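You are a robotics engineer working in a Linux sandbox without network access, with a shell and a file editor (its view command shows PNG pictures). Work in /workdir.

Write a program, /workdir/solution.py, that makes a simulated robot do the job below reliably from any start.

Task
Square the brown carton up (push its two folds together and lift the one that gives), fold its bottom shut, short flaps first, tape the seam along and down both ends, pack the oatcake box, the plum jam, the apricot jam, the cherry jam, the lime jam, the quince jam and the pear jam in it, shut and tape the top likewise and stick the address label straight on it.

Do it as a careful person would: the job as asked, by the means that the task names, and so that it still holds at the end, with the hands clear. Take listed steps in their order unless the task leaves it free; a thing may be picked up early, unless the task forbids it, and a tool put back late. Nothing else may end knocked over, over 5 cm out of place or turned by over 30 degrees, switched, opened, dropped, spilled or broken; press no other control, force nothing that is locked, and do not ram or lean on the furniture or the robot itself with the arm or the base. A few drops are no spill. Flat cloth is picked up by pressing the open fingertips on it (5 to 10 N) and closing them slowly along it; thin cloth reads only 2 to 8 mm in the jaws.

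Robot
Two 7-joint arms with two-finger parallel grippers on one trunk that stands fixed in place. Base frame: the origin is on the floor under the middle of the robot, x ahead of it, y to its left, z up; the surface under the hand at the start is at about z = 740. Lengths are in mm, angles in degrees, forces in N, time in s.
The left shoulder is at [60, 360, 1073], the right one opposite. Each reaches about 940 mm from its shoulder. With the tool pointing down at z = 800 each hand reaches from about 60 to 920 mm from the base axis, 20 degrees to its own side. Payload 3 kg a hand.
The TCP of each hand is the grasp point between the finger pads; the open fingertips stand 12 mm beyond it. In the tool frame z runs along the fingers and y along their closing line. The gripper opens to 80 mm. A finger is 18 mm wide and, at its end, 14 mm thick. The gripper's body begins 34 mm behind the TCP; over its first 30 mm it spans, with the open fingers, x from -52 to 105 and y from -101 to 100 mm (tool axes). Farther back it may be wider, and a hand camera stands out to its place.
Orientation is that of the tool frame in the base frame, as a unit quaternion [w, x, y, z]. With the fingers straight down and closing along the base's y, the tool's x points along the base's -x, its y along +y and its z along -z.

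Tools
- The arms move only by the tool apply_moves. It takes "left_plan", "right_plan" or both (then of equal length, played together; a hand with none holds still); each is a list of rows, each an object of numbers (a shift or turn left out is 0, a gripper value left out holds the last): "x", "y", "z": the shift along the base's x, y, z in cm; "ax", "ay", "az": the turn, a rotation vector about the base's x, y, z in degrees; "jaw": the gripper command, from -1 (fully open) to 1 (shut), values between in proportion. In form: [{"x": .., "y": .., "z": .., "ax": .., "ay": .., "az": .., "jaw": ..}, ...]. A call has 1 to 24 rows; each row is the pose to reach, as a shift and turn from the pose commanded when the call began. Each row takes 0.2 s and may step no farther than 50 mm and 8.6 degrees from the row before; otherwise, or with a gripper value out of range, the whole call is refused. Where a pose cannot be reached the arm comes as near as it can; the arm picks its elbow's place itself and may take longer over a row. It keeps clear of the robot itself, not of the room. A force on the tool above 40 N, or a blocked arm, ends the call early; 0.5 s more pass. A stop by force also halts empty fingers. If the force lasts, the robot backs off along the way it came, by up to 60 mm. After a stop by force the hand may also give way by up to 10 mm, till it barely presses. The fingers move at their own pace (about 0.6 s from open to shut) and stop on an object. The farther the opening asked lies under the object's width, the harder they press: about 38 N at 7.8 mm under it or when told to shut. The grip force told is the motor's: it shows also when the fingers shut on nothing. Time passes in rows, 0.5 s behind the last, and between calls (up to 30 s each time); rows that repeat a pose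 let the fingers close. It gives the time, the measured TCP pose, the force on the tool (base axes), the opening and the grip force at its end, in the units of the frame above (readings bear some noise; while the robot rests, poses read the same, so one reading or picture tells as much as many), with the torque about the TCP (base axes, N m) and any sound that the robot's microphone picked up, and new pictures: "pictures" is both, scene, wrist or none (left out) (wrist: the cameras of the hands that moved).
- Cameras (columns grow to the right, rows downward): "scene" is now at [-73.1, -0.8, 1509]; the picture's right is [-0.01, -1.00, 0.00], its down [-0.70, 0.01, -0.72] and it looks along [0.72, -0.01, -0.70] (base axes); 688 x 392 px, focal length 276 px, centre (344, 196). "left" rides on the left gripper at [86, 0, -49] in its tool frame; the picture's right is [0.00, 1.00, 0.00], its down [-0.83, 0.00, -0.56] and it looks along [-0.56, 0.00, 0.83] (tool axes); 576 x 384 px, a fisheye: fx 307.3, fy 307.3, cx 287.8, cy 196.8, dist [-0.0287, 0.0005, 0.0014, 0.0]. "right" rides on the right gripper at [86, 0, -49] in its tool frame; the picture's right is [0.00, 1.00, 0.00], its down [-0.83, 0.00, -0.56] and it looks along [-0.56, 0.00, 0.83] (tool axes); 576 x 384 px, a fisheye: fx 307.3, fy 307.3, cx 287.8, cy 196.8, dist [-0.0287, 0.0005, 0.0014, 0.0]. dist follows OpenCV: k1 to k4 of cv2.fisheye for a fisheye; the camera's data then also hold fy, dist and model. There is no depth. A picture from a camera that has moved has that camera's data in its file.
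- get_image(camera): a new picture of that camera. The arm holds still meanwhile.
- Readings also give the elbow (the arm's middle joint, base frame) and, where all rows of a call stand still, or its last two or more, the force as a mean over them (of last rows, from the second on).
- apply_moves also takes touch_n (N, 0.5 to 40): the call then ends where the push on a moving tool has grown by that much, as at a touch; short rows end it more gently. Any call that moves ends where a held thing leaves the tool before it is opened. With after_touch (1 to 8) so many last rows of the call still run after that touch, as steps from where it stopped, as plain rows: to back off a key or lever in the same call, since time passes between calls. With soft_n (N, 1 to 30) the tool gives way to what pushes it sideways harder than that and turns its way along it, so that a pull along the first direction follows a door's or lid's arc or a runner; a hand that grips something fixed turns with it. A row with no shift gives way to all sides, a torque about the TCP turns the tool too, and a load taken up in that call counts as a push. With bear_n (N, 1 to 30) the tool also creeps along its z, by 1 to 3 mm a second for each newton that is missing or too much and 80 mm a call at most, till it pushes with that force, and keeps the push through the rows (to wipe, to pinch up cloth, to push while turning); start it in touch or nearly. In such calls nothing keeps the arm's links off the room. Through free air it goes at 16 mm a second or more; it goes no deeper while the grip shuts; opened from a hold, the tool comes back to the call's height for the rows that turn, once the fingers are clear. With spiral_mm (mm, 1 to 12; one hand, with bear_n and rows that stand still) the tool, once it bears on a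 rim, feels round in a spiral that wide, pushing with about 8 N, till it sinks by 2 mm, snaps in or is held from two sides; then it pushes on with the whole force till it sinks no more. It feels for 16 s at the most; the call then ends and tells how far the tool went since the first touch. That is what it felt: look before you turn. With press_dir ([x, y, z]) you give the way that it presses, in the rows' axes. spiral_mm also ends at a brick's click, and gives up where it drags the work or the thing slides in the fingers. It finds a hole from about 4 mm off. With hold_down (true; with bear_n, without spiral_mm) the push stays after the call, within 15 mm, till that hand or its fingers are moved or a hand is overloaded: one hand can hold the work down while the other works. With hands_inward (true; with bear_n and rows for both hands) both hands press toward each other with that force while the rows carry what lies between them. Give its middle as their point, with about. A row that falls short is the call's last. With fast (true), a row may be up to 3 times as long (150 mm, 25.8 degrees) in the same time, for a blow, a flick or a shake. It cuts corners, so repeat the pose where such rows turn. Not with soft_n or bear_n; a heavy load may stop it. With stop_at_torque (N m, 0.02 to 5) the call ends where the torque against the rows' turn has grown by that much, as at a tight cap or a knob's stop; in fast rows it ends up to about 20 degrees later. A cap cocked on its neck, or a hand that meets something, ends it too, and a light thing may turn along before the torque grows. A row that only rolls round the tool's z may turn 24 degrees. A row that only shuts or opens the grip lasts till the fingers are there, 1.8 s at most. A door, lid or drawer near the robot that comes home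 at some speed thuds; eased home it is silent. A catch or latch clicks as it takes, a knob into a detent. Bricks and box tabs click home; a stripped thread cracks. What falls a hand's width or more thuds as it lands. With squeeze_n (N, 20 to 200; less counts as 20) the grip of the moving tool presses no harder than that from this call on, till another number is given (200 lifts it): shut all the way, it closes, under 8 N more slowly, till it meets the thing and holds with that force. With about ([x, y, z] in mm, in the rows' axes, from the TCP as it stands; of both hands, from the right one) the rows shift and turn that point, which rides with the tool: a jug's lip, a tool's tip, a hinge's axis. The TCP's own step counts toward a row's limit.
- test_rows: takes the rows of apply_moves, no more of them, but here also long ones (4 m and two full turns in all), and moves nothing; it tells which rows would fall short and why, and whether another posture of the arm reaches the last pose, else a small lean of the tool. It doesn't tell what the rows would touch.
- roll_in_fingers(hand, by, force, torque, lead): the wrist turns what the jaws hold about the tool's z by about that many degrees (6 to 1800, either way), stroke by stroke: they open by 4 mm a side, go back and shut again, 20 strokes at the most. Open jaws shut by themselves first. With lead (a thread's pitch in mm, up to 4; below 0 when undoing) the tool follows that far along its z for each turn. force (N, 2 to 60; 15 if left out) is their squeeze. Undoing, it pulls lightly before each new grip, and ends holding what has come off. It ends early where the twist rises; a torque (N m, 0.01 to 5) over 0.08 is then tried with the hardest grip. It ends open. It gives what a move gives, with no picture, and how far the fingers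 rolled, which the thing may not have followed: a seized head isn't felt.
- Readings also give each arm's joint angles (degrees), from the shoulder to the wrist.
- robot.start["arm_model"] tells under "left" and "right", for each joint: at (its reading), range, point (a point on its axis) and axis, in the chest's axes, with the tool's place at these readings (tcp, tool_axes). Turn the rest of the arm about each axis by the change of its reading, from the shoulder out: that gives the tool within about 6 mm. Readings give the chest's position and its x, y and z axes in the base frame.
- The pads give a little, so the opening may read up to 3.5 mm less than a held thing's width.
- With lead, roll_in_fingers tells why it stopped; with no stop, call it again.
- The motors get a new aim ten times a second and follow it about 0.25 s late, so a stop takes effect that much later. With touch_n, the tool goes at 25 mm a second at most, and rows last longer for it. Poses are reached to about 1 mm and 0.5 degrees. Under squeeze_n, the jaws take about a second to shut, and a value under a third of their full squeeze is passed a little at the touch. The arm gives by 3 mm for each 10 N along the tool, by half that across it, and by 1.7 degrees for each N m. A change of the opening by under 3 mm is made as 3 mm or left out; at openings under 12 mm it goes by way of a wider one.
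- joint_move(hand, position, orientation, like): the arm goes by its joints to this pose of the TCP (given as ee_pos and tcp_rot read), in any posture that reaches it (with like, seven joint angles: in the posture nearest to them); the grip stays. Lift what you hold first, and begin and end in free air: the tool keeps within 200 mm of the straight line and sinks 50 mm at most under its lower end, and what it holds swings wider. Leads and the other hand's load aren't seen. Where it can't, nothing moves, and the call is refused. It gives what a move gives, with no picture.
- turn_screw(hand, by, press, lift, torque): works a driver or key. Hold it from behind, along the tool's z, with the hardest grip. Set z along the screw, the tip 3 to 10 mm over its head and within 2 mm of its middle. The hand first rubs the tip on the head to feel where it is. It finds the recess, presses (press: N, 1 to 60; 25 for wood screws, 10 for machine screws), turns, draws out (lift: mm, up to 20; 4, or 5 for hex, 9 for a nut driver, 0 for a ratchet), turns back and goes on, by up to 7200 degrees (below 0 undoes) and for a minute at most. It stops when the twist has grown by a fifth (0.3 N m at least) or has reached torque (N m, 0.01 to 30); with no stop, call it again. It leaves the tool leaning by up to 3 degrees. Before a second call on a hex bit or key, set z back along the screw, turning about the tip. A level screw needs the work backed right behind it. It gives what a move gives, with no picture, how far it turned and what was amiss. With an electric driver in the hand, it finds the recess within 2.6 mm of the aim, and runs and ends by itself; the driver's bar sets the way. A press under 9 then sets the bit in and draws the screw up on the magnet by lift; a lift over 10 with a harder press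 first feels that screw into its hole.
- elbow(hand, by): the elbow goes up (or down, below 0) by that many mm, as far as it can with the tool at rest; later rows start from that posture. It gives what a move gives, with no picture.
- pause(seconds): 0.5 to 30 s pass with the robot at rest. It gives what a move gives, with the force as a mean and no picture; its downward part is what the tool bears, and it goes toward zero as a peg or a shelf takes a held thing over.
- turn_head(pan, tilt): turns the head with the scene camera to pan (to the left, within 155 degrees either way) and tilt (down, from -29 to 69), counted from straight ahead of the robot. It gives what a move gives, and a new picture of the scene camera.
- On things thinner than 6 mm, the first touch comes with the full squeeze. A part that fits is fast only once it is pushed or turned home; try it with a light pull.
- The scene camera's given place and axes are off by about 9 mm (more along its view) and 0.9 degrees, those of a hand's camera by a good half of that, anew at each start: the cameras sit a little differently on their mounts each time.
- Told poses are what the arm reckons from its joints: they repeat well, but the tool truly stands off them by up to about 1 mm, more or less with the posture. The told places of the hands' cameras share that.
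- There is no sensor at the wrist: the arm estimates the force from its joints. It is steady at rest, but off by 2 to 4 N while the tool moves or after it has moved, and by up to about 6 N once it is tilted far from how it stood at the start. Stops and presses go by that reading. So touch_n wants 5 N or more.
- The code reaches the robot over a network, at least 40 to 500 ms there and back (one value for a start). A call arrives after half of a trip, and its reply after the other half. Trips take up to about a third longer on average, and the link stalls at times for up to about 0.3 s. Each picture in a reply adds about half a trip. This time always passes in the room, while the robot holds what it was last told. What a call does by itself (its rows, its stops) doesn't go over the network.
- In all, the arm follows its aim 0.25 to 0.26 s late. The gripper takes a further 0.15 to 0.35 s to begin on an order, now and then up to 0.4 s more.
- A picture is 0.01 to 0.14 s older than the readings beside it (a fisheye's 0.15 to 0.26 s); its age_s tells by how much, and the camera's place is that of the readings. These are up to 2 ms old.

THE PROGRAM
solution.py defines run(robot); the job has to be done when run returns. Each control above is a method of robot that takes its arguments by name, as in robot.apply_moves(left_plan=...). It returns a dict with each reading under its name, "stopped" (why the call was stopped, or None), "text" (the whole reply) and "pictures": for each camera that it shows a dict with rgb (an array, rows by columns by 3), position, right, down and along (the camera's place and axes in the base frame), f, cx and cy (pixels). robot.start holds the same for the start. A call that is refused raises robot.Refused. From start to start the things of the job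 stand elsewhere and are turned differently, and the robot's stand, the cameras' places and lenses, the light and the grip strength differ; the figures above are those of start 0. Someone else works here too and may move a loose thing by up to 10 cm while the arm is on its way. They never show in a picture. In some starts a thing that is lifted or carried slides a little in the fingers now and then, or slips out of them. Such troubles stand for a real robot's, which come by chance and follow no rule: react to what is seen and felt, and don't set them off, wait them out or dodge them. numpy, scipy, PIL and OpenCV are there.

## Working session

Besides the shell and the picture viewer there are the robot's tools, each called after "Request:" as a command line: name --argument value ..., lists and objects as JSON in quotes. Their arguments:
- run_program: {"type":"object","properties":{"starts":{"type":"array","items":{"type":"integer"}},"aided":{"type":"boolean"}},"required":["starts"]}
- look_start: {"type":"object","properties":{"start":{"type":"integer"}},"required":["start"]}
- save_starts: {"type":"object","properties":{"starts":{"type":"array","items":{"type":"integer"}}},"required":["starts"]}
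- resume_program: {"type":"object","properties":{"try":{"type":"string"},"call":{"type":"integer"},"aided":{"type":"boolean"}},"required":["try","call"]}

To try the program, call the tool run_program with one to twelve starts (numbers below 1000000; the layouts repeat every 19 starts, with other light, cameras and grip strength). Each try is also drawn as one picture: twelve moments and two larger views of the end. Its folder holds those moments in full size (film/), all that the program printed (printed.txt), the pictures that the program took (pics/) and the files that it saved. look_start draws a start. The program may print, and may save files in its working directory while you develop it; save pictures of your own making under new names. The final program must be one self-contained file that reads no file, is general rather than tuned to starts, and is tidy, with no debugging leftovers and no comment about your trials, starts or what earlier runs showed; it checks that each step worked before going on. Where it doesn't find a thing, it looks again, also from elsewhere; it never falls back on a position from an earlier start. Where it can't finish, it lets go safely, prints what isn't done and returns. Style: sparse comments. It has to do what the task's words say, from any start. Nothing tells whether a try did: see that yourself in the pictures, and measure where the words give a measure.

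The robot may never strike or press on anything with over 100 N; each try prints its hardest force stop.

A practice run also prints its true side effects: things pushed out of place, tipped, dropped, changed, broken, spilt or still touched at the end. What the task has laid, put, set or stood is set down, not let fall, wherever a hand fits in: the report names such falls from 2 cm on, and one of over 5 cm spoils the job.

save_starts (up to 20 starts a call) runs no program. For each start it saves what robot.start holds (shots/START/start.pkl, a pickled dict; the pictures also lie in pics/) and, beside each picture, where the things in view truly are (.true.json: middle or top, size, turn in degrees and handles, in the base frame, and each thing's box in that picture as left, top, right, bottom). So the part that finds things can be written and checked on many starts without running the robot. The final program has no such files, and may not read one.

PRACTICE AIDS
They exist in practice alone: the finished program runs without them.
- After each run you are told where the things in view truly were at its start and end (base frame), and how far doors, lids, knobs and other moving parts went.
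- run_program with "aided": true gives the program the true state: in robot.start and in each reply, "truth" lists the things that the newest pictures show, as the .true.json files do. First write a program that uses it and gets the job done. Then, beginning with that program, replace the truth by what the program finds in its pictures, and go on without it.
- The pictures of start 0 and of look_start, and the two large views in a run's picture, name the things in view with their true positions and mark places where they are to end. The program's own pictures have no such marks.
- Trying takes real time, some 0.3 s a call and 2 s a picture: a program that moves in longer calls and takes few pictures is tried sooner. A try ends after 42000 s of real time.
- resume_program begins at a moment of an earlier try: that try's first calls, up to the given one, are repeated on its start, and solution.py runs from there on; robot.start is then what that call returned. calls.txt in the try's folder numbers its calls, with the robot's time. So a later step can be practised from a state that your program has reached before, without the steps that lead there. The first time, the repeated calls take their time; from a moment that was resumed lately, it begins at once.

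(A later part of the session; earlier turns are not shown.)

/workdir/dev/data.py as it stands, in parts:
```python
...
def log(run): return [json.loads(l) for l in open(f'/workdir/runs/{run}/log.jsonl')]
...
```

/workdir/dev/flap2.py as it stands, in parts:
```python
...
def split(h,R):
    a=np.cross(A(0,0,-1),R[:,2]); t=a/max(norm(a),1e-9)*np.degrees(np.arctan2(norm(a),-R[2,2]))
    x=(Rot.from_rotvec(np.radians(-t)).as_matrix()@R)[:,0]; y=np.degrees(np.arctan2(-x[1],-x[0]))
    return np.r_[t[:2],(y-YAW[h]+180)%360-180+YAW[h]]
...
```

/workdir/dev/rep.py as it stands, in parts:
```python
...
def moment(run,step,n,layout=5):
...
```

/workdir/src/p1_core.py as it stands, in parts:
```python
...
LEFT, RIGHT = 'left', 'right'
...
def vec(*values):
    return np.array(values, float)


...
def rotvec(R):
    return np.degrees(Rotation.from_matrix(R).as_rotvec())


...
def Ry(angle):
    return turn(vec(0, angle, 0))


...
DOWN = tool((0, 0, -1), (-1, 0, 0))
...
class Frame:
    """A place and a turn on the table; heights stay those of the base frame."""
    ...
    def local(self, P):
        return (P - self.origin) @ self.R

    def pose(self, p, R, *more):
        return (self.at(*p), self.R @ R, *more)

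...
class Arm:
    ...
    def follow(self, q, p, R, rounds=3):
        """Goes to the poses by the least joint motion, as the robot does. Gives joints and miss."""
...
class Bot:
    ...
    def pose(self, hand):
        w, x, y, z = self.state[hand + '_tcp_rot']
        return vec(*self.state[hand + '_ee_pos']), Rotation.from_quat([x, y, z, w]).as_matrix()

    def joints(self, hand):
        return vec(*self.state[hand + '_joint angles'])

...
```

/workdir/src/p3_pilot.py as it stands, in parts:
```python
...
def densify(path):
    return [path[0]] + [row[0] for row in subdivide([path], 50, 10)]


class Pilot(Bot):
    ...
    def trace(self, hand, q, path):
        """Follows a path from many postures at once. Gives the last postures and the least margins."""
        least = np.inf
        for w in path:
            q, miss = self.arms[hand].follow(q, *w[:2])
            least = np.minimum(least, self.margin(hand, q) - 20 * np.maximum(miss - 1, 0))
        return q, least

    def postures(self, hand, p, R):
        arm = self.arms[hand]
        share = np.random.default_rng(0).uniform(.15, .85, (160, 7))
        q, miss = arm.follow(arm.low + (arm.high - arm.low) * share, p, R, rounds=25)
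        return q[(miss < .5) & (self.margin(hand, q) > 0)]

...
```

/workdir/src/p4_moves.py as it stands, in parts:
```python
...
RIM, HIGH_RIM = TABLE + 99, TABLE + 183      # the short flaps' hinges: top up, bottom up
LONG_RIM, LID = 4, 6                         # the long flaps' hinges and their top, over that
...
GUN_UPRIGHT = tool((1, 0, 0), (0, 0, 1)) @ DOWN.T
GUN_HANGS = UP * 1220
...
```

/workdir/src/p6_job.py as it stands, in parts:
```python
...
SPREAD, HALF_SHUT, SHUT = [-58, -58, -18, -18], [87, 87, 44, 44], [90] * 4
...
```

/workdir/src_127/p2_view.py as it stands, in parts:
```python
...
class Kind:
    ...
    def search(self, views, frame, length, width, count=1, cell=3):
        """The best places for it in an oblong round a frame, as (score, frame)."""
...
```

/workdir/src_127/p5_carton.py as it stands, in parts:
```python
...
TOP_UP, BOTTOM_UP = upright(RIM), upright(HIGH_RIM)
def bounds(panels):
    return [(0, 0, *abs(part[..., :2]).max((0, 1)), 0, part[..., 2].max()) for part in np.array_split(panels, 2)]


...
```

```bash
cd /workdir; python3 - <<'E'
import json,glob
for f in sorted(glob.glob('runs/13[2-9]*/log.jsonl')):
    X=[x for x in map(json.loads,open(f))]
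    g=[x for x in X if 'get_ready' in x.get('where','') and 'travel' not in x['where'] and x['call']=='apply_moves' and x.get('right_gripper_width',0)<24 and x['right_ee_pos'][2]<1190 and 'take_gun' not in x['where']]
    print(f.split('/')[1],[(x['n'],x['tag'][11:],x['right_finger_force'],[round(v) for v in x['right_joint angles']]) for x in g])
E
```

```text
132_start24 [(361, 'bottom', 30.3, [-30, 65, 77, 87, -86, 9, -139]), (679, 'top', 30.1, [-17, 55, 51, 73, -133, -12, -74])]
133_start24 []
134_start24 []
135_start43 [(399, 'bottom', 26.2, [-24, 67, 76, 80, -83, 11, -143]), (486, 'bottom', 25.9, [-22, 75, 83, 76, -77, 16, -157])]
135_start5 [(423, 'bottom', 40.1, [-23, 66, 75, 80, -81, 10, -143])]
135_start62 []
135_start81 [(390, 'bottom', 24.4, [-22, 68, 76, 78, -80, 11, -146])]
136_start62 []
137_start100 []
137_start81 [(370, 'bottom', 23.7, [-24, 66, 75, 80, -86, 11, -139]), (728, 'top', 23.9, [-23, 78, 76, 77, -102, 10, -132]), (811, 'top', 23.8, [-23, 78, 76, 77, -102, 10, -134])]
138_start100 [(364, 'bottom', 38.9, [-24, 66, 75, 81, -82, 9, -141]), (705, 'top', 39.3, [0, 56, 31, 58, -123, -19, -71])]
138_start119 [(348, 'bottom', 43.1, [-25, 66, 76, 82, -86, 11, -138]), (712, 'top', 42.9, [-7, 55, 40, 66, -124, -16, -76])]
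138_start138 [(350, 'bottom', 33.8, [-24, 67, 76, 80, -84, 11, -141]), (720, 'top', 33.5, [-26, 75, 75, 83, -101, 7, -132])]
138_start62 [(391, 'bottom', 40.8, [-24, 65, 74, 81, -83, 10, -140]), (720, 'top', 41.2, [3, 54, 24, 60, -112, -21, -78])]
139_start100 [(347, 'bottom', 39.0, [-26, 65, 75, 82, -85, 9, -138]), (699, 'top', 39.0, [-3, 55, 33, 62, -120, -19, -76])]
139_start138 [(379, 'bottom', 34.0, [-23, 66, 74, 80, -80, 9, -143]), (725, 'top', 34.2, [-20, 68, 65, 78, -92, 1, -132])]
139_start176 [(369, 'bottom', 21.9, [-25, 67, 76, 82, -83, 10, -142]), (484, 'bottom', 21.8, [-24, 66, 75, 81, -78, 10, -146]), (858, 'top', 21.8, [-22, 70, 68, 79, -92, 3, -135])]
139_start195 [(349, 'bottom', 33.7, [-26, 66, 76, 82, -86, 10, -138]), (697, 'top', 33.3, [-26, 76, 76, 81, -101, 9, -133])]
```

```bash
cd /workdir; grep -n get_image runs/139_start176/calls.txt | awk '{print $1}' | cut -d: -f2 | tr '\n' ' ' | tail -c 400; echo; ls runs/139_start176/pics/*.png | xargs -n1 basename | sort -n | tr '\n' ' ' | tail -c 1500; cat dev/sheet.py; python3 dev/lg.py 139_start176 365 424 | cut -c1-200
```

```text
14 17 18 21 22 25 26 31 35 48 63 76 77 82 94 98 112 130 131 146 147 166 167 184 185 200 201 206 222 223 227 228 240 241 257 258 265 266 281 282 290 291 295 308 309 326 327 331 343 411 422 423 438 439 454 455 459 471 526 537 538 551 552 565 566 580 581 588 589 596 597 601 617 636 654 672 681 685 701 721 740 741 750 751 759 760 773 774 782 783 787 804 805 822 823 831 843 902 913 914 918 930 950 951 
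000_left.png 000_right.png 000_scene.png 011_left.png 012_right.png 016_left.png 017_right.png 020_left.png 021_right.png 025_left.png 026_right.png 030_left.png 031_right.png 038_left.png 043_left.png 059_left.png 078_left.png 095_left.png 096_right.png 102_left.png 116_left.png 121_left.png 137_left.png 158_left.png 159_right.png 176_left.png 177_right.png 199_left.png 200_right.png 219_left.png 220_right.png 237_left.png 238_right.png 243_left.png 261_left.png 262_right.png 266_right.png 267_left.png 280_left.png 281_right.png 299_left.png 300_right.png 308_left.png 309_right.png 325_left.png 326_right.png 335_left.png 336_right.png 340_left.png 354_left.png 355_right.png 373_left.png 374_right.png 379_right.png 391_right.png 470_right.png 482_left.png 483_right.png 498_left.png 500_right.png 515_left.png 516_right.png 520_right.png 533_right.png 590_right.png 602_left.png 603_right.png 616_left.png 617_right.png 631_left.png 632_right.png 646_left.png 647_right.png 654_left.png 655_right.png 663_left.png 664_right.png 668_left.png 684_left.png 704_left.png 722_left.png 741_left.png 750_left.png 754_left.png 770_left.png 791_left.png 811_left.png 812_right.png 821_left.png 822_right.png 830_left.png 831_right.png 845_left.png 846_right.png 854_left.png 855_right.png 859_left.png 876_left.png 877_right.png 895_left.png 896_right.png 904_right.png 916_right.png 977_right.png 988_left.png 989_right.png 993_right.png 1005_right.png 1025_left.png 1026_right.png import sys
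from PIL import Image,ImageDraw
# sheet.py cols scale files...
cols=int(sys.argv[1]); sc=float(sys.argv[2]); ims=[]
for f in sys.argv[3:]:
    f,*c=f.split('@'); f=sorted(__import__('glob').glob(f))[-1]; a=Image.open(f).convert('RGB')
    if c: a=a.crop(tuple(map(int,c[0].split(','))))
    a=a.resize((int(a.width*sc),int(a.height*sc)),Image.LANCZOS); ImageDraw.Draw(a).text((3,3),f.split('/')[-1],fill=(255,255,0)); ims.append(a)
w=max(a.width for a in ims);h=max(a.height for a in ims)
W=Image.new('RGB',(w*min(cols,len(ims)),h*((len(ims)+cols-1)//cols)))
for i,a in enumerate(ims): W.paste(a,((i%cols)*w,(i//cols)*h))
W.save('/workdir/v/a.png')
365 apply travel:2240>travel:797>play:249 l[654 332 1085]F[0 -2 -3]w0 r[676 98 1220]F[0 1 -3]w22 
365 MARGIN right 9 run_tape>handle>get_ready
366 apply handle:1555>get_ready:1876>play:249 l[761 213 1085]F[-2 -3 -3]w0 r[676 98 1220]F[0 2 -2]w22 
367 apply handle:1555>get_ready:1877>play:249 l[686 147 1085]F[1 -1 -4]w0 r[676 98 1220]F[0 2 -2]w22 
368 apply handle:1555>get_ready:1878>play:249 l[578 304 1085]F[0 -2 -3]w0 r[676 98 1220]F[-1 2 -3]w22 
369 apply handle:1555>get_ready:1880>play:249 l[578 304 1085]F[0 -3 -3]w0 r[790 23 1164]F[0 2 -3]w22 
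370 apply set_out:807>change_posture:836>play:249 l[568 275 1062]F[0 -3 -2]w0 r[791 23 1163]F[0 2 -4]w22 
371 apply set_out:807>change_posture:836>play:249 l[582 263 1051]F[0 -1 0]w0 r[791 23 1163]F[-1 3 -3]w22 
372 apply travel:2240>travel:797>play:249 l[582 262 1051]F[0 -1 -1]w80 r[791 23 1163]F[-1 3 -3]w22 
373 apply tape:1849>run_tape:1886>play:249 l[582 263 999]F[0 -2 -1]w80 r[791 23 1164]F[-1 3 -3]w22 
374 apply tape:1849>run_tape:1887>play:249 l[582 263 943]F[-1 -2 7]w40 r[791 23 1164]F[0 2 -2]w22 
375 apply tape:1849>run_tape:1889>play:249 l[582 263 943]F[-1 -2 6]w40 r[790 23 1038]F[0 2 -2]w22 
376 apply tape:1849>run_tape:1891>play:249 l[582 263 943]F[-1 -1 6]w40 r[769 48 1039]F[3 0 -3]w22 
377 apply tape:1849>run_tape:1892>play:249 l[582 263 942]F[-2 -1 5]w40 r[778 37 1094]F[0 2 -4]w22 
378 apply tape:1849>run_tape:1892>play:249 l[582 263 942]F[-1 -1 4]w40 r[736 85 1116]F[0 2 -3]w22 
379 apply press:301>shift:279>play:249 l[581 262 942]F[0 -2 3]w40 r[736 85 1115]F[0 2 -2]w22 
380 apply press:301>shift:279>play:249 l[581 262 941]F[-1 -2 2]w41 r[736 85 1114]F[-1 1 0]w22 
381 apply press:301>shift:279>play:249 l[581 262 941]F[-1 -2 2]w41 r[736 85 1113]F[0 0 3]w22 heard: rip
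382 apply press:301>shift:279>play:249 l[581 262 941]F[0 -3 2]w41 r[736 85 1113]F[0 1 4]w22 
383 apply press:301>shift:279>play:249 l[581 262 941]F[0 -2 2]w41 r[736 85 1112]F[0 1 6]w22 
384 apply tape:1849>run_tape:1895>play:249 l[581 262 941]F[0 -2 1]w41 r[676 154 1114]F[1 1 6]w22 heard: rip, rip, rip
385 apply tape:1849>run_tape:1896>play:249 l[581 262 952]F[0 -2 -3]w41 r[676 154 1114]F[0 1 5]w22 
386 apply tape:1849>run_tape:1897>play:249 l[446 600 1230]F[-1 0 -1]w80 r[676 154 1114]F[-1 2 5]w22 
387 apply tape:1849>run_tape:1898>play:249 l[447 600 1230]F[-1 -1 0]w80 r[591 252 1122]F[1 0 7]w22 heard: rip, rip
388 apply tape:1849>run_tape:1898>play:249 l[447 600 1230]F[-1 1 0]w80 r[504 351 1107]F[0 1 4]w22 heard: rip, rip
389 apply tape:1849>run_tape:1898>play:249 l[447 600 1230]F[-1 0 0]w80 r[450 414 1041]F[0 1 -2]w22 
390 apply tape:1849>run_tape:1899>play:249 l[651 183 1117]F[0 0 -1]w80 r[450 414 1041]F[-1 2 -1]w22 
391 apply tape:1849>run_tape:1901>play:249 l[680 188 962]F[-1 0 -1]w80 r[450 414 1041]F[-1 1 0]w22 
392 apply tape:1849>run_tape:1902>play:249 l[680 188 940]F[1 -1 4]w80 r[450 414 1041]F[-1 1 0]w22 
393 apply tape:1849>run_tape:1903>play:249 l[680 186 940]F[3 -4 4]w80 r[440 425 1012]F[-4 5 -3]w22 heard: rip
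394 apply tape:1849>run_tape:1904>play:249 l[680 187 940]F[2 -4 4]w80 r[442 423 972]F[-2 3 -2]w22 heard: rip
395 apply tape:1849>run_tape:1905>play:249 l[680 187 940]F[1 -2 4]w80 r[446 418 1019]F[-1 0 -2]w22 heard: snap
396 apply tape:1849>run_tape:1906>play:249 l[570 223 1219]F[0 -2 -2]w80 r[446 418 1019]F[-1 1 -4]w22 
397 apply tape:1849>run_tape:1908>play:249 l[427 622 1250]F[0 0 0]w80 r[446 418 1020]F[0 1 -2]w22 
398 apply run_tape:1909>handle:1555>play:249 l[428 622 1250]F[0 -1 -2]w80 r[703 122 1229]F[-1 3 -3]w22 
399 apply travel:2240>travel:797>play:249 l[428 622 1250]F[0 -2 -1]w80 r[754 56 1069]F[-1 2 -4]w22 
400 apply travel:2240>travel:797>play:249 l[427 622 1250]F[0 -2 -1]w80 r[795 1 858]F[0 2 -2]w22 
401 apply put:1497>feel:289>play:249 l[427 622 1250]F[0 -2 -1]w80 r[794 1 770]F[0 -1 4]w22 
402 apply let_go:1506>grip:283>play:249 l[427 622 1250]F[0 -2 -1]w80 r[793 1 771]F[1 1 4]w36 
403 apply let_go:1509>shift:279>play:249 l[428 622 1250]F[0 -2 -1]w80 r[794 0 796]F[0 0 2]w36 
404 apply let_go:1510>shift:279>play:249 l[428 622 1250]F[0 -2 -1]w80 r[794 1 859]F[0 0 -1]w36 
405 apply set_out:807>change_posture:836>play:249 l[428 622 1250]F[0 -2 -2]w80 r[727 -42 854]F[0 3 0]w36 
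406 apply set_out:807>change_posture:841>play:249 l[427 622 1250]F[0 -2 -2]w80 r[727 -42 854]F[0 3 0]w56 
407 joint set_out:807>change_posture:845>reposture:307 l[427 622 1250]F[1 -1 -2]w80 r[727 -42 855]F[1 1 2]w56 
408 apply travel:2240>travel:797>play:249 l[428 622 1250]F[0 -1 -1]w80 r[728 -43 814]F[0 0 2]w56 
409 apply pick:1459>glide:831>play:249 l[428 622 1250]F[0 -1 -1]w80 r[728 -43 919]F[0 2 0]w56 
410 pause pick:1460>look:1303>rest:269 l[427 622 1250]F[0 -1 -1]w80 r[728 -43 920]F[-1 2 1]w56 
411 get_i pick:2061>pick:1460>look:1304  
411 REFIND tape gun True  moved 2.0 err [ 5.2 -0.6  0.2]
412 apply pick:1467>take:1474>play:249 l[428 622 1250]F[0 -2 0]w80 r[729 -41 799]F[-1 2 1]w56 
413 apply take:1475>feel:289>play:249 l[427 622 1250]F[0 -2 0]w80 r[729 -41 769]F[0 0 2]w56 
414 apply take:1475>grip:283>play:249 l[428 622 1250]F[-1 -1 0]w80 r[729 -41 769]F[0 1 2]w22 
415 apply take:1484>shift:279>play:249 l[428 622 1250]F[0 -2 -1]w80 r[729 -41 769]F[-1 1 3]w22 
416 apply handle:1555>errand:1673>play:249 l[428 622 1250]F[-1 -1 -1]w80 r[820 17 768]F[-1 1 1]w22 
417 apply let_go:1506>grip:283>play:249 l[428 622 1250]F[-1 -2 0]w80 r[820 17 769]F[-1 1 2]w36 
418 apply let_go:1509>shift:279>play:249 l[427 622 1250]F[-1 -2 -1]w80 r[821 16 798]F[-1 2 0]w36 
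419 apply let_go:1510>shift:279>play:249 l[428 622 1250]F[0 -2 -1]w80 r[821 17 861]F[0 1 2]w36 
420 apply travel:2240>travel:797>play:249 l[461 400 1037]F[-1 -1 -2]w80 r[712 -10 1036]F[0 2 0]w80 
421 pause inspect:1407>look:1303>rest:269 l[461 400 1037]F[-1 -1 -2]w80 r[712 -10 1036]F[0 2 0]w80 
422 get_i tape:1850>inspect:1407>look:1304  
423 get_i tape:1850>inspect:1407>look:1304  
423 CARTON bottom 2 guess (625.9, 211.8, 41.1) [90, 90, 90, 90] got (629.2, 204.1, 45.3) [88, 92, 88, 90] 0.71 true (628.0, 204.0, -134.3) [90, 90, 90, 90] [89.9]
424 apply travel:2240>travel:797>play:249 l[488 363 1044]F[0 -1 -2]w72 r[727 36 1043]F[-1 2 1]w72 
```

```bash
cd /workdir; P=runs/139_start176/pics; python3 dev/sheet.py 2 1.6 $P/482_left.png@100,60,480,340 $P/483_right.png@100,60,480,340 $P/602_left.png@100,60,480,340 $P/603_right.png@100,60,480,340 $P/988_left.png@100,60,480,340 $P/989_right.png@100,60,480,340
```

```text
(no output)
```

View /workdir/v/a.png

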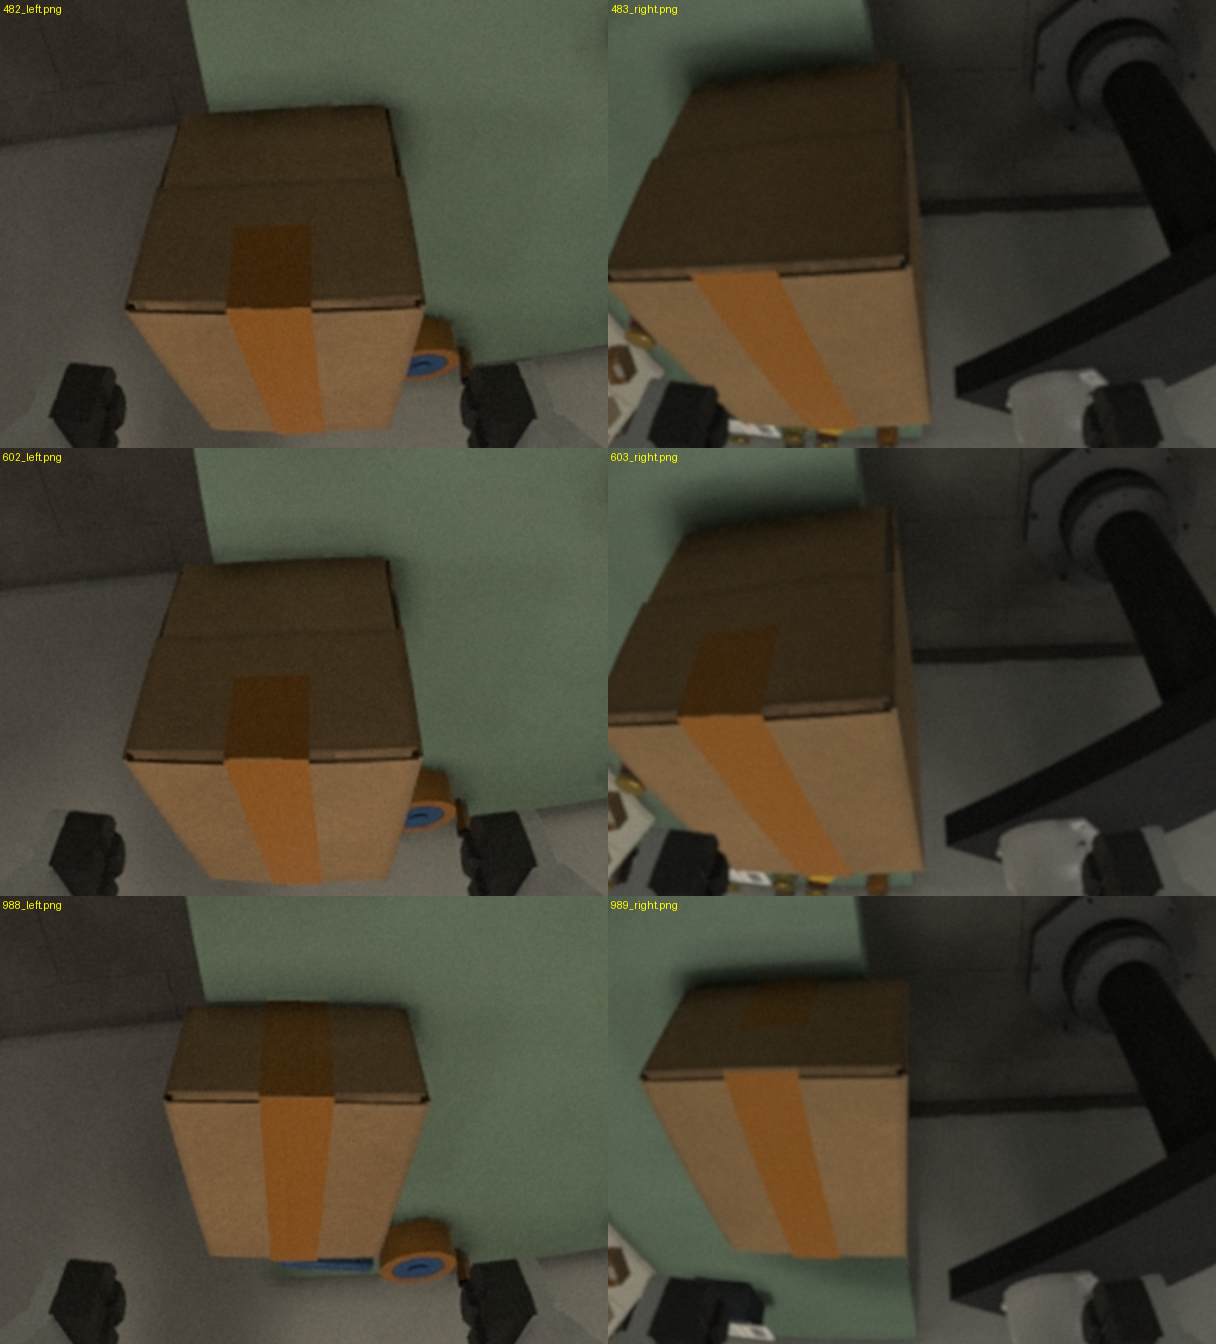

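```bash
cd /workdir/dev; cat t130.py; cat > t135.py <<'E'
from rep import *
np.set_printoptions(linewidth=200,suppress=True)
for x in map(json.loads,open('/workdir/runs/139_start176/log.jsonl')):
    if 'left_joint angles' in x and (936<x['n']<950 or 849<x['n']<855 or 360<x['n']<366 or 475<x['n']<481): print(x['n'],x['call'],x['right_joint angles'])
for step,n,rim,sh,f in (11,949,RIM,TOP_UP,Frame(629.0,212.8,41.8)),(11,854,RIM,TOP_UP,Frame(628.5,214,41.7)),(6,365,HIGH_RIM,BOTTOM_UP,Frame(625.9,211.8,41.1)):
    r,job=moment('139_start176',step,n); b=job.bot
    job.carton.frame=f; job.carton.blocks=bounds(sh(SHUT if n==949 else HALF_SHUT)); b.things.remove(job.gun)
    legs, hanging = partial(taping_legs, rim + LID, job.gun_hold), job.hang.pose(GUN_HANGS, GUN_UPRIGHT @ job.gun_hold)
    path=lambda le:[hanging] + [f.pose(*w) for w in sum(legs(*le), [])]
    Q=b.postures(RIGHT,*hanging)
    print(n,b.joints(RIGHT))
    for last in -75,-66:
      for first in 50,45,40,35,30,25,18:
        P=densify(path((first,last))); M=b.trace(RIGHT,Q,P)[1]; q=Q[M.argmax()]; w=[]
        for i,x in enumerate(P): q,miss=b.arms[RIGHT].follow(q[None],*x[:2]); q=q[0]; w.append((why(b,RIGHT,q,None)[::-1],i,round(miss[0])))
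        print('  ',first,last,'now',b.trace(RIGHT,b.joints(RIGHT)[None],P)[1].round(),'best',M.max().round(),Q[M.argmax()].round(),(M>0).sum(),min(w),max(x[2] for x in w))
E
OMP_NUM_THREADS=1 python3 t135.py
```

```text
from rep import *
def prep(n):
    r,job=moment('137_start100',6,n); b=job.bot; job.work=job.taping; job.carton.frame=f=Frame(624.3,212.6,41.2)
    b.things.remove(job.gun); g=grasps(GUN,[job.gun_pitch])[0]; job.held[RIGHT]=job.gun,g; b.load[RIGHT]=(job.gun.corners()-g[0])@g[1]
    hanging=job.hang.pose(GUN_HANGS,GUN_UPRIGHT@job.gun_hold)
    return r,job,b,lambda le:[hanging]+[f.pose(*w) for w in sum(taping_legs(HIGH_RIM+LID,job.gun_hold,*le),[])]
for n in 331,335:
    r,job,b,path=prep(n)
    for le in (18,-66),(26,-66),(31,-66):
        print(n,le); show(b,RIGHT,path(le)); print(explain(b,RIGHT,path(le)))
    print('to the start'); show(b,RIGHT,path(le)[:1])
361 apply_moves [-20.5, 37.2, 64.9, 91.9, -99.6, 9.1, -112.5]
362 apply_moves [-22.4, 36.4, 68.7, 91.3, -89.1, 11.0, -122.5]
363 apply_moves [-22.4, 36.4, 68.7, 91.3, -89.1, 11.0, -122.5]
364 joint_move [-26.6, 45.8, 79.8, 91.7, -97.3, 19.0, -124.0]
365 apply_moves [-25.9, 46.8, 76.9, 93.2, -104.9, 17.2, -117.4]
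476 apply_moves [-3.6, 71.7, 51.6, 62.6, -59.3, 48.7, 15.8]
477 apply_moves [-3.6, 71.7, 51.6, 62.6, -59.3, 48.7, 15.8]
478 apply_moves [-4.8, 65.0, 54.3, 63.7, -55.3, 54.3, 14.5]
479 apply_moves [-22.7, 54.8, 70.8, 90.4, -78.0, 30.6, -61.1]
480 apply_moves [-24.5, 43.4, 73.1, 92.7, -103.8, 14.3, -114.6]
850 apply_moves [-6.5, 43.7, 45.5, 85.5, -64.1, 19.2, -71.0]
851 apply_moves [-9.2, 28.5, 46.5, 91.1, -92.3, -0.3, -109.0]
852 apply_moves [-9.3, 28.6, 46.5, 91.1, -92.2, -0.3, -109.1]
853 joint_move [-25.0, 44.8, 74.7, 92.8, -104.9, 15.4, -115.3]
854 apply_moves [-25.2, 44.7, 74.7, 92.9, -104.7, 15.3, -115.3]
937 apply_moves [-15.7, 51.7, 61.9, 82.7, -84.1, 24.3, -69.0]
938 apply_moves [-21.6, 38.3, 66.6, 92.2, -99.7, 9.9, -113.7]
939 apply_moves [-21.6, 38.3, 66.6, 92.2, -99.7, 9.9, -113.7]
940 joint_move [-25.3, 44.9, 75.0, 93.0, -104.0, 15.8, -116.2]
941 apply_moves [-25.1, 45.0, 74.9, 92.8, -105.3, 15.6, -114.9]
942 apply_moves [-25.0, 45.0, 74.8, 92.8, -105.5, 15.5, -114.8]
943 apply_moves [-25.0, 45.0, 74.8, 92.8, -105.5, 15.5, -114.8]
944 joint_move [-25.3, 44.9, 74.8, 92.9, -105.4, 15.4, -114.8]
945 apply_moves [-25.0, 44.7, 74.8, 92.9, -103.6, 15.9, -116.6]
946 apply_moves [-25.0, 44.8, 74.8, 92.9, -103.6, 15.9, -116.6]
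947 apply_moves [-25.0, 44.8, 74.8, 92.9, -103.6, 15.9, -116.6]
948 joint_move [-25.0, 44.9, 74.7, 92.7, -104.8, 15.5, -115.6]
949 apply_moves [-25.1, 44.8, 74.8, 92.9, -104.8, 15.5, -115.3]
949 [ -25.1   44.8   74.8   92.9 -104.8   15.5 -115.3]
   50 -75 now [-170.] best -170.0 [  13.   20.   25.  105.  -10.  -12. -180.] 0 ((-170, 'trunk'), 39, 0) 0
   45 -75 now [-170.] best -170.0 [ -20.   36.   63.   92.  -99.    8. -112.] 0 ((-170, 'trunk'), 38, 0) 2
   40 -75 now [-170.] best -170.0 [ -21.   98.  115.  100. -133.   56. -143.] 0 ((-170, 'trunk'), 37, 0) 0
   35 -75 now [-170.] best -170.0 [  10.   20.   33.  104.   19.  -12. -209.] 0 ((-170, 'trunk'), 37, 0) 0
   30 -75 now [-12.] best 2.0 [ -26.   48.   78.   93. -106.   18. -117.] 2 ((2, 'wall'), 7, 0) 0
   25 -75 now [-0.] best 4.0 [ -28.   59.   88.   95. -112.   27. -122.] 3 ((4, 'wall'), 7, 0) 0
   18 -75 now [4.] best 7.0 [ -28.   59.   88.   95. -112.   27. -122.] 6 ((7, 'wall'), 5, 0) 0
   50 -66 now [-166.] best -166.0 [  10.   20.   33.  104.   19.  -12. -209.] 0 ((-166, 'trunk'), 43, 0) 0
   45 -66 now [-166.] best -166.0 [  10.   20.   33.  104.   19.  -12. -209.] 0 ((-166, 'trunk'), 42, 0) 0
   40 -66 now [-166.] best -166.0 [ -20.   37.   64.   92. -100.    8. -112.] 0 ((-166, 'trunk'), 41, 0) 0
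   35 -66 now [-166.] best -166.0 [  15.   20.   21.  104.  -21.  -12. -168.] 0 ((-166, 'trunk'), 41, 0) 0
   30 -66 now [-12.] best 2.0 [ -26.   48.   78.   93. -106.   18. -117.] 2 ((2, 'wall'), 7, 0) 0
   25 -66 now [-0.] best 4.0 [ -28.   59.   88.   95. -112.   27. -122.] 3 ((4, 'wall'), 7, 0) 0
   18 -66 now [4.] best 7.0 [ -28.   59.   88.   95. -112.   27. -122.] 6 ((7, 'wall'), 5, 0) 0
854 [ -25.2   44.7   74.7   92.9 -104.7   15.3 -115.3]
   50 -75 now [-171.] best -171.0 [ -28.   71.   97.   96. -119.   37. -128.] 0 ((-171, 'trunk'), 38, 0) 1
   45 -75 now [-171.] best -171.0 [ -21.   98.  115.  100. -133.   56. -142.] 0 ((-171, 'trunk'), 37, 0) 1
   40 -75 now [-171.] best -171.0 [ -28.   60.   89.   95. -113.   28. -123.] 0 ((-171, 'trunk'), 36, 0) 0
   35 -75 now [-55.] best -44.0 [ -28.   60.   89.   95. -113.   28. -123.] 0 ((0, 'slack1'), 9, 0) 4
   30 -75 now [-2.] best 2.0 [ -28.   59.   88.   95. -112.   27. -122.] 2 ((2, 'slack1'), 9, 0) 0
   25 -75 now [-0.] best 5.0 [ -28.   59.   88.   95. -112.   27. -122.] 3 ((5, 'wall'), 7, 0) 0
   18 -75 now [4.] best 7.0 [ -28.   59.   88.   95. -112.   27. -122.] 6 ((7, 'wall'), 5, 0) 0
   50 -66 now [-167.] best -167.0 [  17.   20.   16.  101.  -41.  -12. -148.] 0 ((-167, 'trunk'), 42, 0) 1
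   45 -66 now [-167.] best -167.0 [  13.   20.   25.  105.  -10.  -12. -180.] 0 ((-167, 'trunk'), 41, 0) 0
   40 -66 now [-167.] best -167.0 [  10.   20.   33.  104.   19.  -12. -209.] 0 ((-167, 'trunk'), 40, 0) 0
   35 -66 now [-55.] best -44.0 [ -28.   60.   89.   95. -113.   28. -123.] 0 ((0, 'slack1'), 9, 0) 4
   30 -66 now [-2.] best 2.0 [ -28.   59.   88.   95. -112.   27. -122.] 2 ((2, 'slack1'), 9, 0) 0
   25 -66 now [-0.] best 5.0 [ -28.   59.   88.   95. -112.   27. -122.] 3 ((5, 'wall'), 7, 0) 0
   18 -66 now [5.] best 7.0 [ -28.   59.   88.   95. -112.   27. -122.] 6 ((7, 'wall'), 5, 0) 0
365 [ -25.9   46.8   76.9   93.2 -104.9   17.2 -117.4]
   50 -75 now [-178.] best -178.0 [ -26.   48.   78.   93. -106.   18. -117.] 0 ((-178, 'trunk'), 52, 0) 0
   45 -75 now [-6.] best -4.0 [ -26.   48.   78.   93. -106.   18. -117.] 0 ((-4, 'trunk'), 38, 0) 0
   40 -75 now [-5.] best -3.0 [ -26.   48.   78.   93. -106.   18. -117.] 0 ((-3, 'wall'), 8, 0) 0
   35 -75 now [-3.] best -2.0 [ -26.   48.   78.   93. -106.   18. -117.] 0 ((-2, 'wall'), 8, 0) 0
   30 -75 now [-4.] best -2.0 [ -26.   48.   78.   93. -106.   18. -117.] 0 ((-2, 'wall'), 9, 0) 0
   25 -75 now [-5.] best -0.0 [ -28.   59.   88.   95. -112.   27. -122.] 0 ((0, 'wall'), 7, 0) 0
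   18 -75 now [-3.] best 2.0 [ -28.   59.   88.   95. -112.   27. -122.] 2 ((2, 'wall'), 15, 0) 0
   50 -66 now [-179.] best -179.0 [ -26.   48.   78.   93. -106.   18. -117.] 0 ((-179, 'trunk'), 51, 0) 0
   45 -66 now [-4.] best -3.0 [ -23.   41.   70.   92. -102.   12. -114.] 0 ((-3, 'wall'), 8, 0) 2
   40 -66 now [-2.] best -2.0 [ -25.   45.   75.   93. -104.   16. -116.] 0 ((-2, 'wall'), 9, 0) 0
   35 -66 now [-2.] best 0.0 [ -23.   41.   70.   92. -102.   12. -114.] 1 ((0, 'wall'), 9, 0) 0
   30 -66 now [-2.] best 0.0 [ -23.   41.   70.   92. -102.   12. -114.] 1 ((0, 'wall'), 9, 0) 0
   25 -66 now [-2.] best -0.0 [ -28.   59.   88.   95. -112.   27. -122.] 0 ((0, 'wall'), 7, 0) 0
   18 -66 now [9.] best 10.0 [ -26.   48.   78.   93. -106.   18. -117.] 6 ((10, 'wall'), 8, 0) 0
```

```bash
cd /workdir; cat > dev/t136.py <<'E'
from lib import *
import sys
for f in sorted(glob.glob('/workdir/runs/13[2-9]*/log.jsonl')):
    X=[x for x in map(json.loads,open(f))]; car=None
    for i,x in enumerate(X):
        if x['call']=='say' and 'CARTON' in x['text']:
            import re; m=re.search(r'got \(([^)]*)\).*true \(([^)]*)\)',x['text'])
            if m: car=[Frame(*map(float,g.split(','))) for g in m.groups()]
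        if x['call']=='apply_moves' and 'run_tape' in x.get('where','') and x['where'].split('>')[-3].startswith('tape:') and x['right_gripper_width']<25:
            Y=[y for y in X[i:i+14] if y['call']=='apply_moves']
            if X[i-1].get('where','').endswith('play:249') and 'get_ready' not in X[i-1]['where'] and 'begin' not in X[i-1]['where'] or X[i-1]['call']=='say' and 'MARGIN left' not in X[i-1]['text']: continue
            if 'press' in Y[0]['where'] or not any('press' in y['where'] for y in Y[:8]): continue
            down,meet=Y[2],Y[3]; fr=car[0]; w,a,b,c=meet['right_tcp_rot']; R=Rotation.from_quat([a,b,c,w]).as_matrix()
            G=fr.R.T@R@(Ry(-20)@DOWN).T; lean=rotvec(G@GUN_UPRIGHT.T)[0]
            dF=(vec(*meet['right_contact_force'])-down['right_contact_force'])@fr.R
            print(f.split('/')[-2],x['n'],x['tag'][11:],'grip',round(x['right_finger_force']),'lean %.0f'%lean,'dF',dF.round(1),'err',car[0].local(car[1].origin)[:2].round(1),[y['note'][:30] if 'note' in y else '' for y in Y[3:11]])
E
cd dev; python3 t136.py; grep -n "def trimming_legs" -B8 -A14 ../src/p4_moves.py
```

```text
132_start24 365 bottom grip 30 lean 17 dF [-1.  -5.   0.3] err [ 1.4 -1.1] ['', 'heard: rip, rip', '', 'heard: rip', '', '', '', '']
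132_start24 693 top grip 30 lean 20 dF [ 1.6 -5.3 -0.2] err [ 1.8 -0.4] ['heard: rip', 'heard: snap, rip, rip', 'heard: rip', '', '', 'heard: rip, rip, rip', '', '']
135_start43 403 bottom grip 26 lean 41 dF [-0.2 -5.5  0.3] err [-0.4 -0. ] ['heard: rip', 'heard: rip', '', '', 'heard: rip', '', '', 'heard: rip, rip, rip']
135_start43 490 bottom grip 26 lean 31 dF [ 0.8 -2.8  0.6] err [-1.5  0.9] ['heard: rip', 'heard: rip', '', '', '', 'heard: rip', '', '']
135_start5 427 bottom grip 40 lean 34 dF [-0.3 -4.5 -0.1] err [ 0.5 -0.3] ['', 'heard: rip, rip', 'heard: rip', '', '', '', '', 'heard: rip, rip, rip']
135_start81 394 bottom grip 24 lean 39 dF [-0.5 -7.2  3.5] err [-1.7  0.1] ['heard: rip', 'heard: rip', '', '', '', 'heard: rip', '', 'heard: rip, rip, rip']
137_start81 376 bottom grip 24 lean 16 dF [ 0.1 -4.3  1. ] err [-0.8 -0.5] ['', 'heard: rip', '', '', '', 'heard: rip', 'heard: rip, rip, rip', '']
137_start81 732 top grip 24 lean 17 dF [-1.1 -4.5  1.6] err [-0.4 -0. ] ['heard: rip', '', 'heard: snap, rip', '', '', '', 'heard: rip, rip, rip', '']
137_start81 815 top grip 24 lean 17 dF [ 0.7 -4.7  0.5] err [-0.5 -0.4] ['heard: rip', 'heard: snap, rip, rip', '', '', '', '', 'heard: rip', 'heard: rip, rip']
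138_start100 368 bottom grip 39 lean 35 dF [ 0.4 -5.   0.6] err [ 0.3 -0.3] ['', 'heard: rip, rip', '', '', 'heard: rip', '', '', '']
138_start119 352 bottom grip 42 lean 20 dF [-0.4 -3.4  0.4] err [1.9 0.6] ['', 'heard: rip, rip', '', '', 'heard: rip', '', '', '']
138_start119 716 top grip 43 lean 19 dF [ 0.8 -4.9  0.1] err [ 2.1 -0.4] ['heard: rip', 'heard: snap, rip, rip', '', 'heard: rip', '', '', '', '']
138_start138 354 bottom grip 34 lean 35 dF [-0.5 -4.6 -0.3] err [-0.6 -0.2] ['heard: rip', 'heard: rip', '', '', '', 'heard: rip', '', '']
138_start62 395 bottom grip 41 lean 34 dF [ 0.3 -6.5 -0.6] err [ 1.  -1.4] ['', 'heard: rip, rip', '', '', '', '', '', 'heard: rip, rip, rip']
139_start100 351 bottom grip 39 lean 17 dF [ 2.1 -5.   0. ] err [ 0.2 -1.2] ['', 'heard: rip, rip', '', 'heard: rip', '', '', '', 'heard: rip, rip, rip']
139_start100 705 top grip 39 lean 16 dF [-0.5 -5.4  0.8] err [ 0.9 -0.3] ['heard: rip', 'heard: snap, rip, rip, rip', '', '', '', 'heard: rip, rip, rip', '', '']
139_start138 383 bottom grip 34 lean 35 dF [-0.9 -4.9  0.5] err [-0.   0.7] ['heard: rip', 'heard: rip', '', '', '', '', 'heard: rip', '']
139_start138 731 top grip 34 lean 17 dF [ 0.9 -3.5  1. ] err [1.1 1.2] ['heard: rip', 'heard: snap, rip', 'heard: rip', '', '', '', '', 'heard: rip, rip, rip']
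139_start176 373 bottom grip 22 lean 17 dF [ 0.6 -4.2 -0.8] err [-0.5  0. ] ['', '', '', '', '', 'heard: rip', '', '']
139_start176 488 bottom grip 22 lean 39 dF [-0.9 -3.8  0.8] err [-0.5 -0.7] ['heard: rip', 'heard: rip', '', '', '', '', 'heard: rip', 'heard: rip, rip']
139_start176 864 top grip 21 lean 17 dF [-1.1 -4.9  1.3] err [-0.7 -0. ] ['heard: rip', '', '', '', 'heard: snap, rip', '', '', '']
139_start195 353 bottom grip 33 lean 17 dF [-0.4 -6.2 -0.6] err [ 0.5 -1.7] ['', 'heard: rip, rip', '', '', 'heard: rip', '', 'heard: rip, rip, rip', '']
139_start195 703 top grip 34 lean 16 dF [-0.8 -7.7  1.3] err [0.5 0.6] ['heard: rip', 'heard: snap, rip, rip', '', '', 'heard: rip', '', 'heard: rip, rip, rip', '']
192-    return [[by_point((44 * flap, side * y, RIM + LID + z), crosswise(side, 28), (9, 0, 12), 30) for y, z in leg] for leg in legs]
193-
194-
195-ROLLER = vec(183, -31, 0)
196-GUN_UPRIGHT = tool((1, 0, 0), (0, 0, 1)) @ DOWN.T
197-GUN_HANGS = UP * 1220
198-
199-
200:def trimming_legs(side):
201-    """The tape gun sags in the fingers as it is lifted. The other hand pushes its head back till it hangs plumb."""
202-    legs = [(140, 190), (140, 30)], [(40, 30)], [(64, 30), (64, 220)]
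203-    return [[(GUN_HANGS + (x, side * y, -135), level(side, 0, 12), 0) for x, y in leg] for leg in legs]
204-
205-
206-def taping_legs(top, hold, first, last, short=0):
207-    """Rolls tape up the right wall, along the seam and down the left wall, and cuts it.
208-    The gun leans along each push, since the fingers bear little twist. A far lean is for a weak grip,
209-    which gives way, so the roller then keeps moving into the wall."""
210-    def at(y, z, lean):
211-        G = Rx(lean) @ GUN_UPRIGHT
212-        return vec(0, y, top + z) + G @ (vec(short, 0, 0) - ROLLER), G @ hold
213-
214-    give = ramp(first, 36, 50)
```

```bash
cd /workdir; python3 - <<'E'
import json,glob,re
for f in sorted(glob.glob('runs/12[34]*/log.jsonl'))+sorted(glob.glob('runs/13[7-9]*/log.jsonl')):
    X=[x for x in map(json.loads,open(f)) if 'run_tape' in x.get('where','') and 'snap' in x.get('note','')]
    print(f.split('/')[1],[(x['tag'][11:14],round(x['right_finger_force']),re.findall(r'run_tape:(\d+)',x['where'])[0],x['note'][7:]) for x in X])
E
grep -n "bot.play(up, frame\|bot.play(cut, frame\|bot.play(end, frame" solution.py; for r in 139_start100 139_start138 139_start195; do ls runs/$r/pics/*.png | xargs -n1 basename | sort -n | tail -22 | tr '\n' ' '; echo; python3 dev/lg.py $r "get_i" | tail -22 | cut -c1-60| tr '\n' ';'; echo; done
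```

```text
123_start114 [('bot', 42, '1817', 'snap')]
123_start122 [('bot', 38, '1817', 'snap'), ('top', 38, '1805', 'snap, rip, rip'), ('top', 38, '1816', 'rip, snap, rip'), ('top', 38, '1821', 'snap')]
123_start125 [('bot', 21, '1821', 'snap'), ('top', 21, '1816', 'rip, snap, rip'), ('top', 21, '1821', 'snap')]
123_start127 [('bot', 33, '1821', 'snap'), ('top', 33, '1805', 'snap, rip, rip'), ('top', 32, '1816', 'rip, snap, rip'), ('top', 33, '1821', 'snap')]
123_start131 [('bot', 34, '1821', 'snap')]
123_start132 [('bot', 36, '1821', 'snap'), ('top', 36, '1805', 'snap, rip, rip'), ('top', 36, '1816', 'rip, snap, rip'), ('top', 36, '1821', 'snap')]
123_start133 [('bot', 43, '1817', 'snap'), ('top', 43, '1805', 'snap, rip, rip')]
123_start134 [('bot', 28, '1821', 'snap'), ('top', 28, '1805', 'snap, rip, rip'), ('top', 28, '1816', 'rip, snap, rip'), ('top', 28, '1821', 'snap')]
123_start135 [('bot', 41, '1817', 'snap'), ('top', 40, '1805', 'snap, rip, rip'), ('top', 40, '1816', 'rip, snap, rip'), ('top', 41, '1821', 'snap')]
123_start136 [('bot', 42, '1817', 'snap'), ('top', 41, '1805', 'snap, rip, rip'), ('top', 41, '1816', 'rip, snap, rip'), ('top', 41, '1821', 'snap')]
123_start137 [('bot', 34, '1821', 'snap'), ('top', 34, '1805', 'snap, rip, rip'), ('top', 34, '1816', 'rip, snap, rip'), ('top', 34, '1821', 'snap')]
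123_start139 [('bot', 23, '1821', 'snap'), ('top', 23, '1816', 'rip, snap, rip'), ('top', 23, '1821', 'snap')]
124_start114 [('bot', 42, '1826', 'snap'), ('top', 42, '1809', 'snap, rip, rip'), ('top', 42, '1821', 'rip, snap, rip'), ('top', 42, '1822', 'snap')]
124_start131 [('bot', 34, '1826', 'snap'), ('top', 34, '1809', 'snap, rip, rip'), ('top', 34, '1821', 'rip, snap, rip'), ('top', 35, '1826', 'snap')]
124_start133 [('bot', 43, '1826', 'snap'), ('top', 43, '1809', 'snap, rip, rip'), ('top', 43, '1821', 'rip, snap, rip'), ('top', 43, '1826', 'snap')]
124_start140 [('bot', 45, '1826', 'snap'), ('top', 45, '1809', 'snap, rip, rip'), ('top', 45, '1821', 'rip, snap, rip'), ('top', 45, '1826', 'snap')]
124_start141 [('bot', 22, '1826', 'snap'), ('top', 22, '1808', 'rip, snap, rip'), ('top', 22, '1809', 'snap, rip, rip'), ('top', 22, '1821', 'rip, snap, rip'), ('top', 22, '1826', 'snap')]
124_start142 [('bot', 37, '1826', 'snap'), ('top', 37, '1809', 'snap, rip, rip'), ('top', 37, '1821', 'rip, snap, rip'), ('top', 37, '1826', 'snap')]
124_start143 []
124_start144 [('bot', 44, '1822', 'snap'), ('top', 44, '1809', 'snap, rip, rip'), ('top', 44, '1821', 'rip, snap, rip'), ('top', 44, '1826', 'snap')]
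124_start145 [('bot', 22, '1826', 'snap'), ('top', 22, '1808', 'rip, snap, rip'), ('top', 22, '1809', 'snap, rip, rip'), ('top', 22, '1821', 'rip, snap, rip'), ('top', 22, '1826', 'snap')]
124_start146 [('bot', 45, '1826', 'snap'), ('top', 45, '1809', 'snap, rip, rip, rip'), ('top', 45, '1821', 'rip, snap, rip'), ('top', 44, '1826', 'snap')]
124_start148 [('bot', 45, '1822', 'snap'), ('top', 45, '1809', 'snap, rip, rip'), ('top', 45, '1821', 'rip, snap, rip'), ('top', 45, '1826', 'snap')]
124_start149 [('bot', 34, '1826', 'snap')]
137_start100 []
137_start81 [('bot', 24, '1895', 'snap'), ('top', 24, '1882', 'snap, rip'), ('top', 24, '1894', 'rip, snap, rip'), ('top', 24, '1899', 'snap'), ('top', 24, '1882', 'snap, rip, rip'), ('top', 24, '1894', 'rip, snap, rip'), ('top', 24, '1899', 'snap')]
138_start100 [('bot', 39, '1905', 'snap')]
138_start119 [('bot', 43, '1905', 'snap'), ('top', 43, '1892', 'snap, rip, rip'), ('top', 44, '1904', 'rip, snap, rip'), ('top', 43, '1909', 'snap')]
138_start138 [('bot', 34, '1905', 'snap')]
138_start62 [('bot', 41, '1905', 'snap')]
139_start100 [('bot', 39, '1905', 'snap'), ('top', 39, '1892', 'snap, rip, rip, rip'), ('top', 39, '1904', 'rip, snap, rip'), ('top', 39, '1905', 'rip, snap')]
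139_start138 [('bot', 34, '1905', 'snap'), ('top', 34, '1892', 'snap, rip'), ('top', 34, '1904', 'rip, snap, rip'), ('top', 34, '1909', 'snap')]
139_start176 [('bot', 22, '1905', 'snap'), ('bot', 22, '1905', 'snap'), ('top', 22, '1893', 'snap, rip'), ('top', 22, '1904', 'rip, snap, rip'), ('top', 22, '1909', 'snap')]
139_start195 [('bot', 33, '1905', 'snap'), ('top', 33, '1892', 'snap, rip, rip'), ('top', 34, '1904', 'rip, snap, rip'), ('top', 33, '1909', 'snap')]
1892:        bot.play(up, frame, step=5, degrees=3, rest=2)
1904:        bot.play(end, frame, step=5, rest=2)
1905:        bot.play(cut, frame, step=8, degrees=3)
708_left.png 709_right.png 725_left.png 726_right.png 734_right.png 746_right.png 809_right.png 820_left.png 821_right.png 835_left.png 836_right.png 842_left.png 848_left.png 865_left.png 866_right.png 884_left.png 885_right.png 890_left.png 895_left.png 907_left.png 914_left.png 915_right.png 

739_left.png 740_right.png 757_left.png 758_right.png 766_right.png 779_right.png 838_right.png 850_left.png 851_right.png 866_left.png 867_right.png 873_left.png 879_left.png 897_left.png 898_right.png 913_left.png 914_right.png 919_left.png 924_left.png 936_left.png 941_left.png 942_right.png 

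704_left.png 705_right.png 722_left.png 723_right.png 731_right.png 744_right.png 799_right.png 811_left.png 812_right.png 829_left.png 830_right.png 836_left.png 842_left.png 860_left.png 861_right.png 877_left.png 878_right.png 883_left.png 888_left.png 900_left.png 903_left.png 904_right.png 
```

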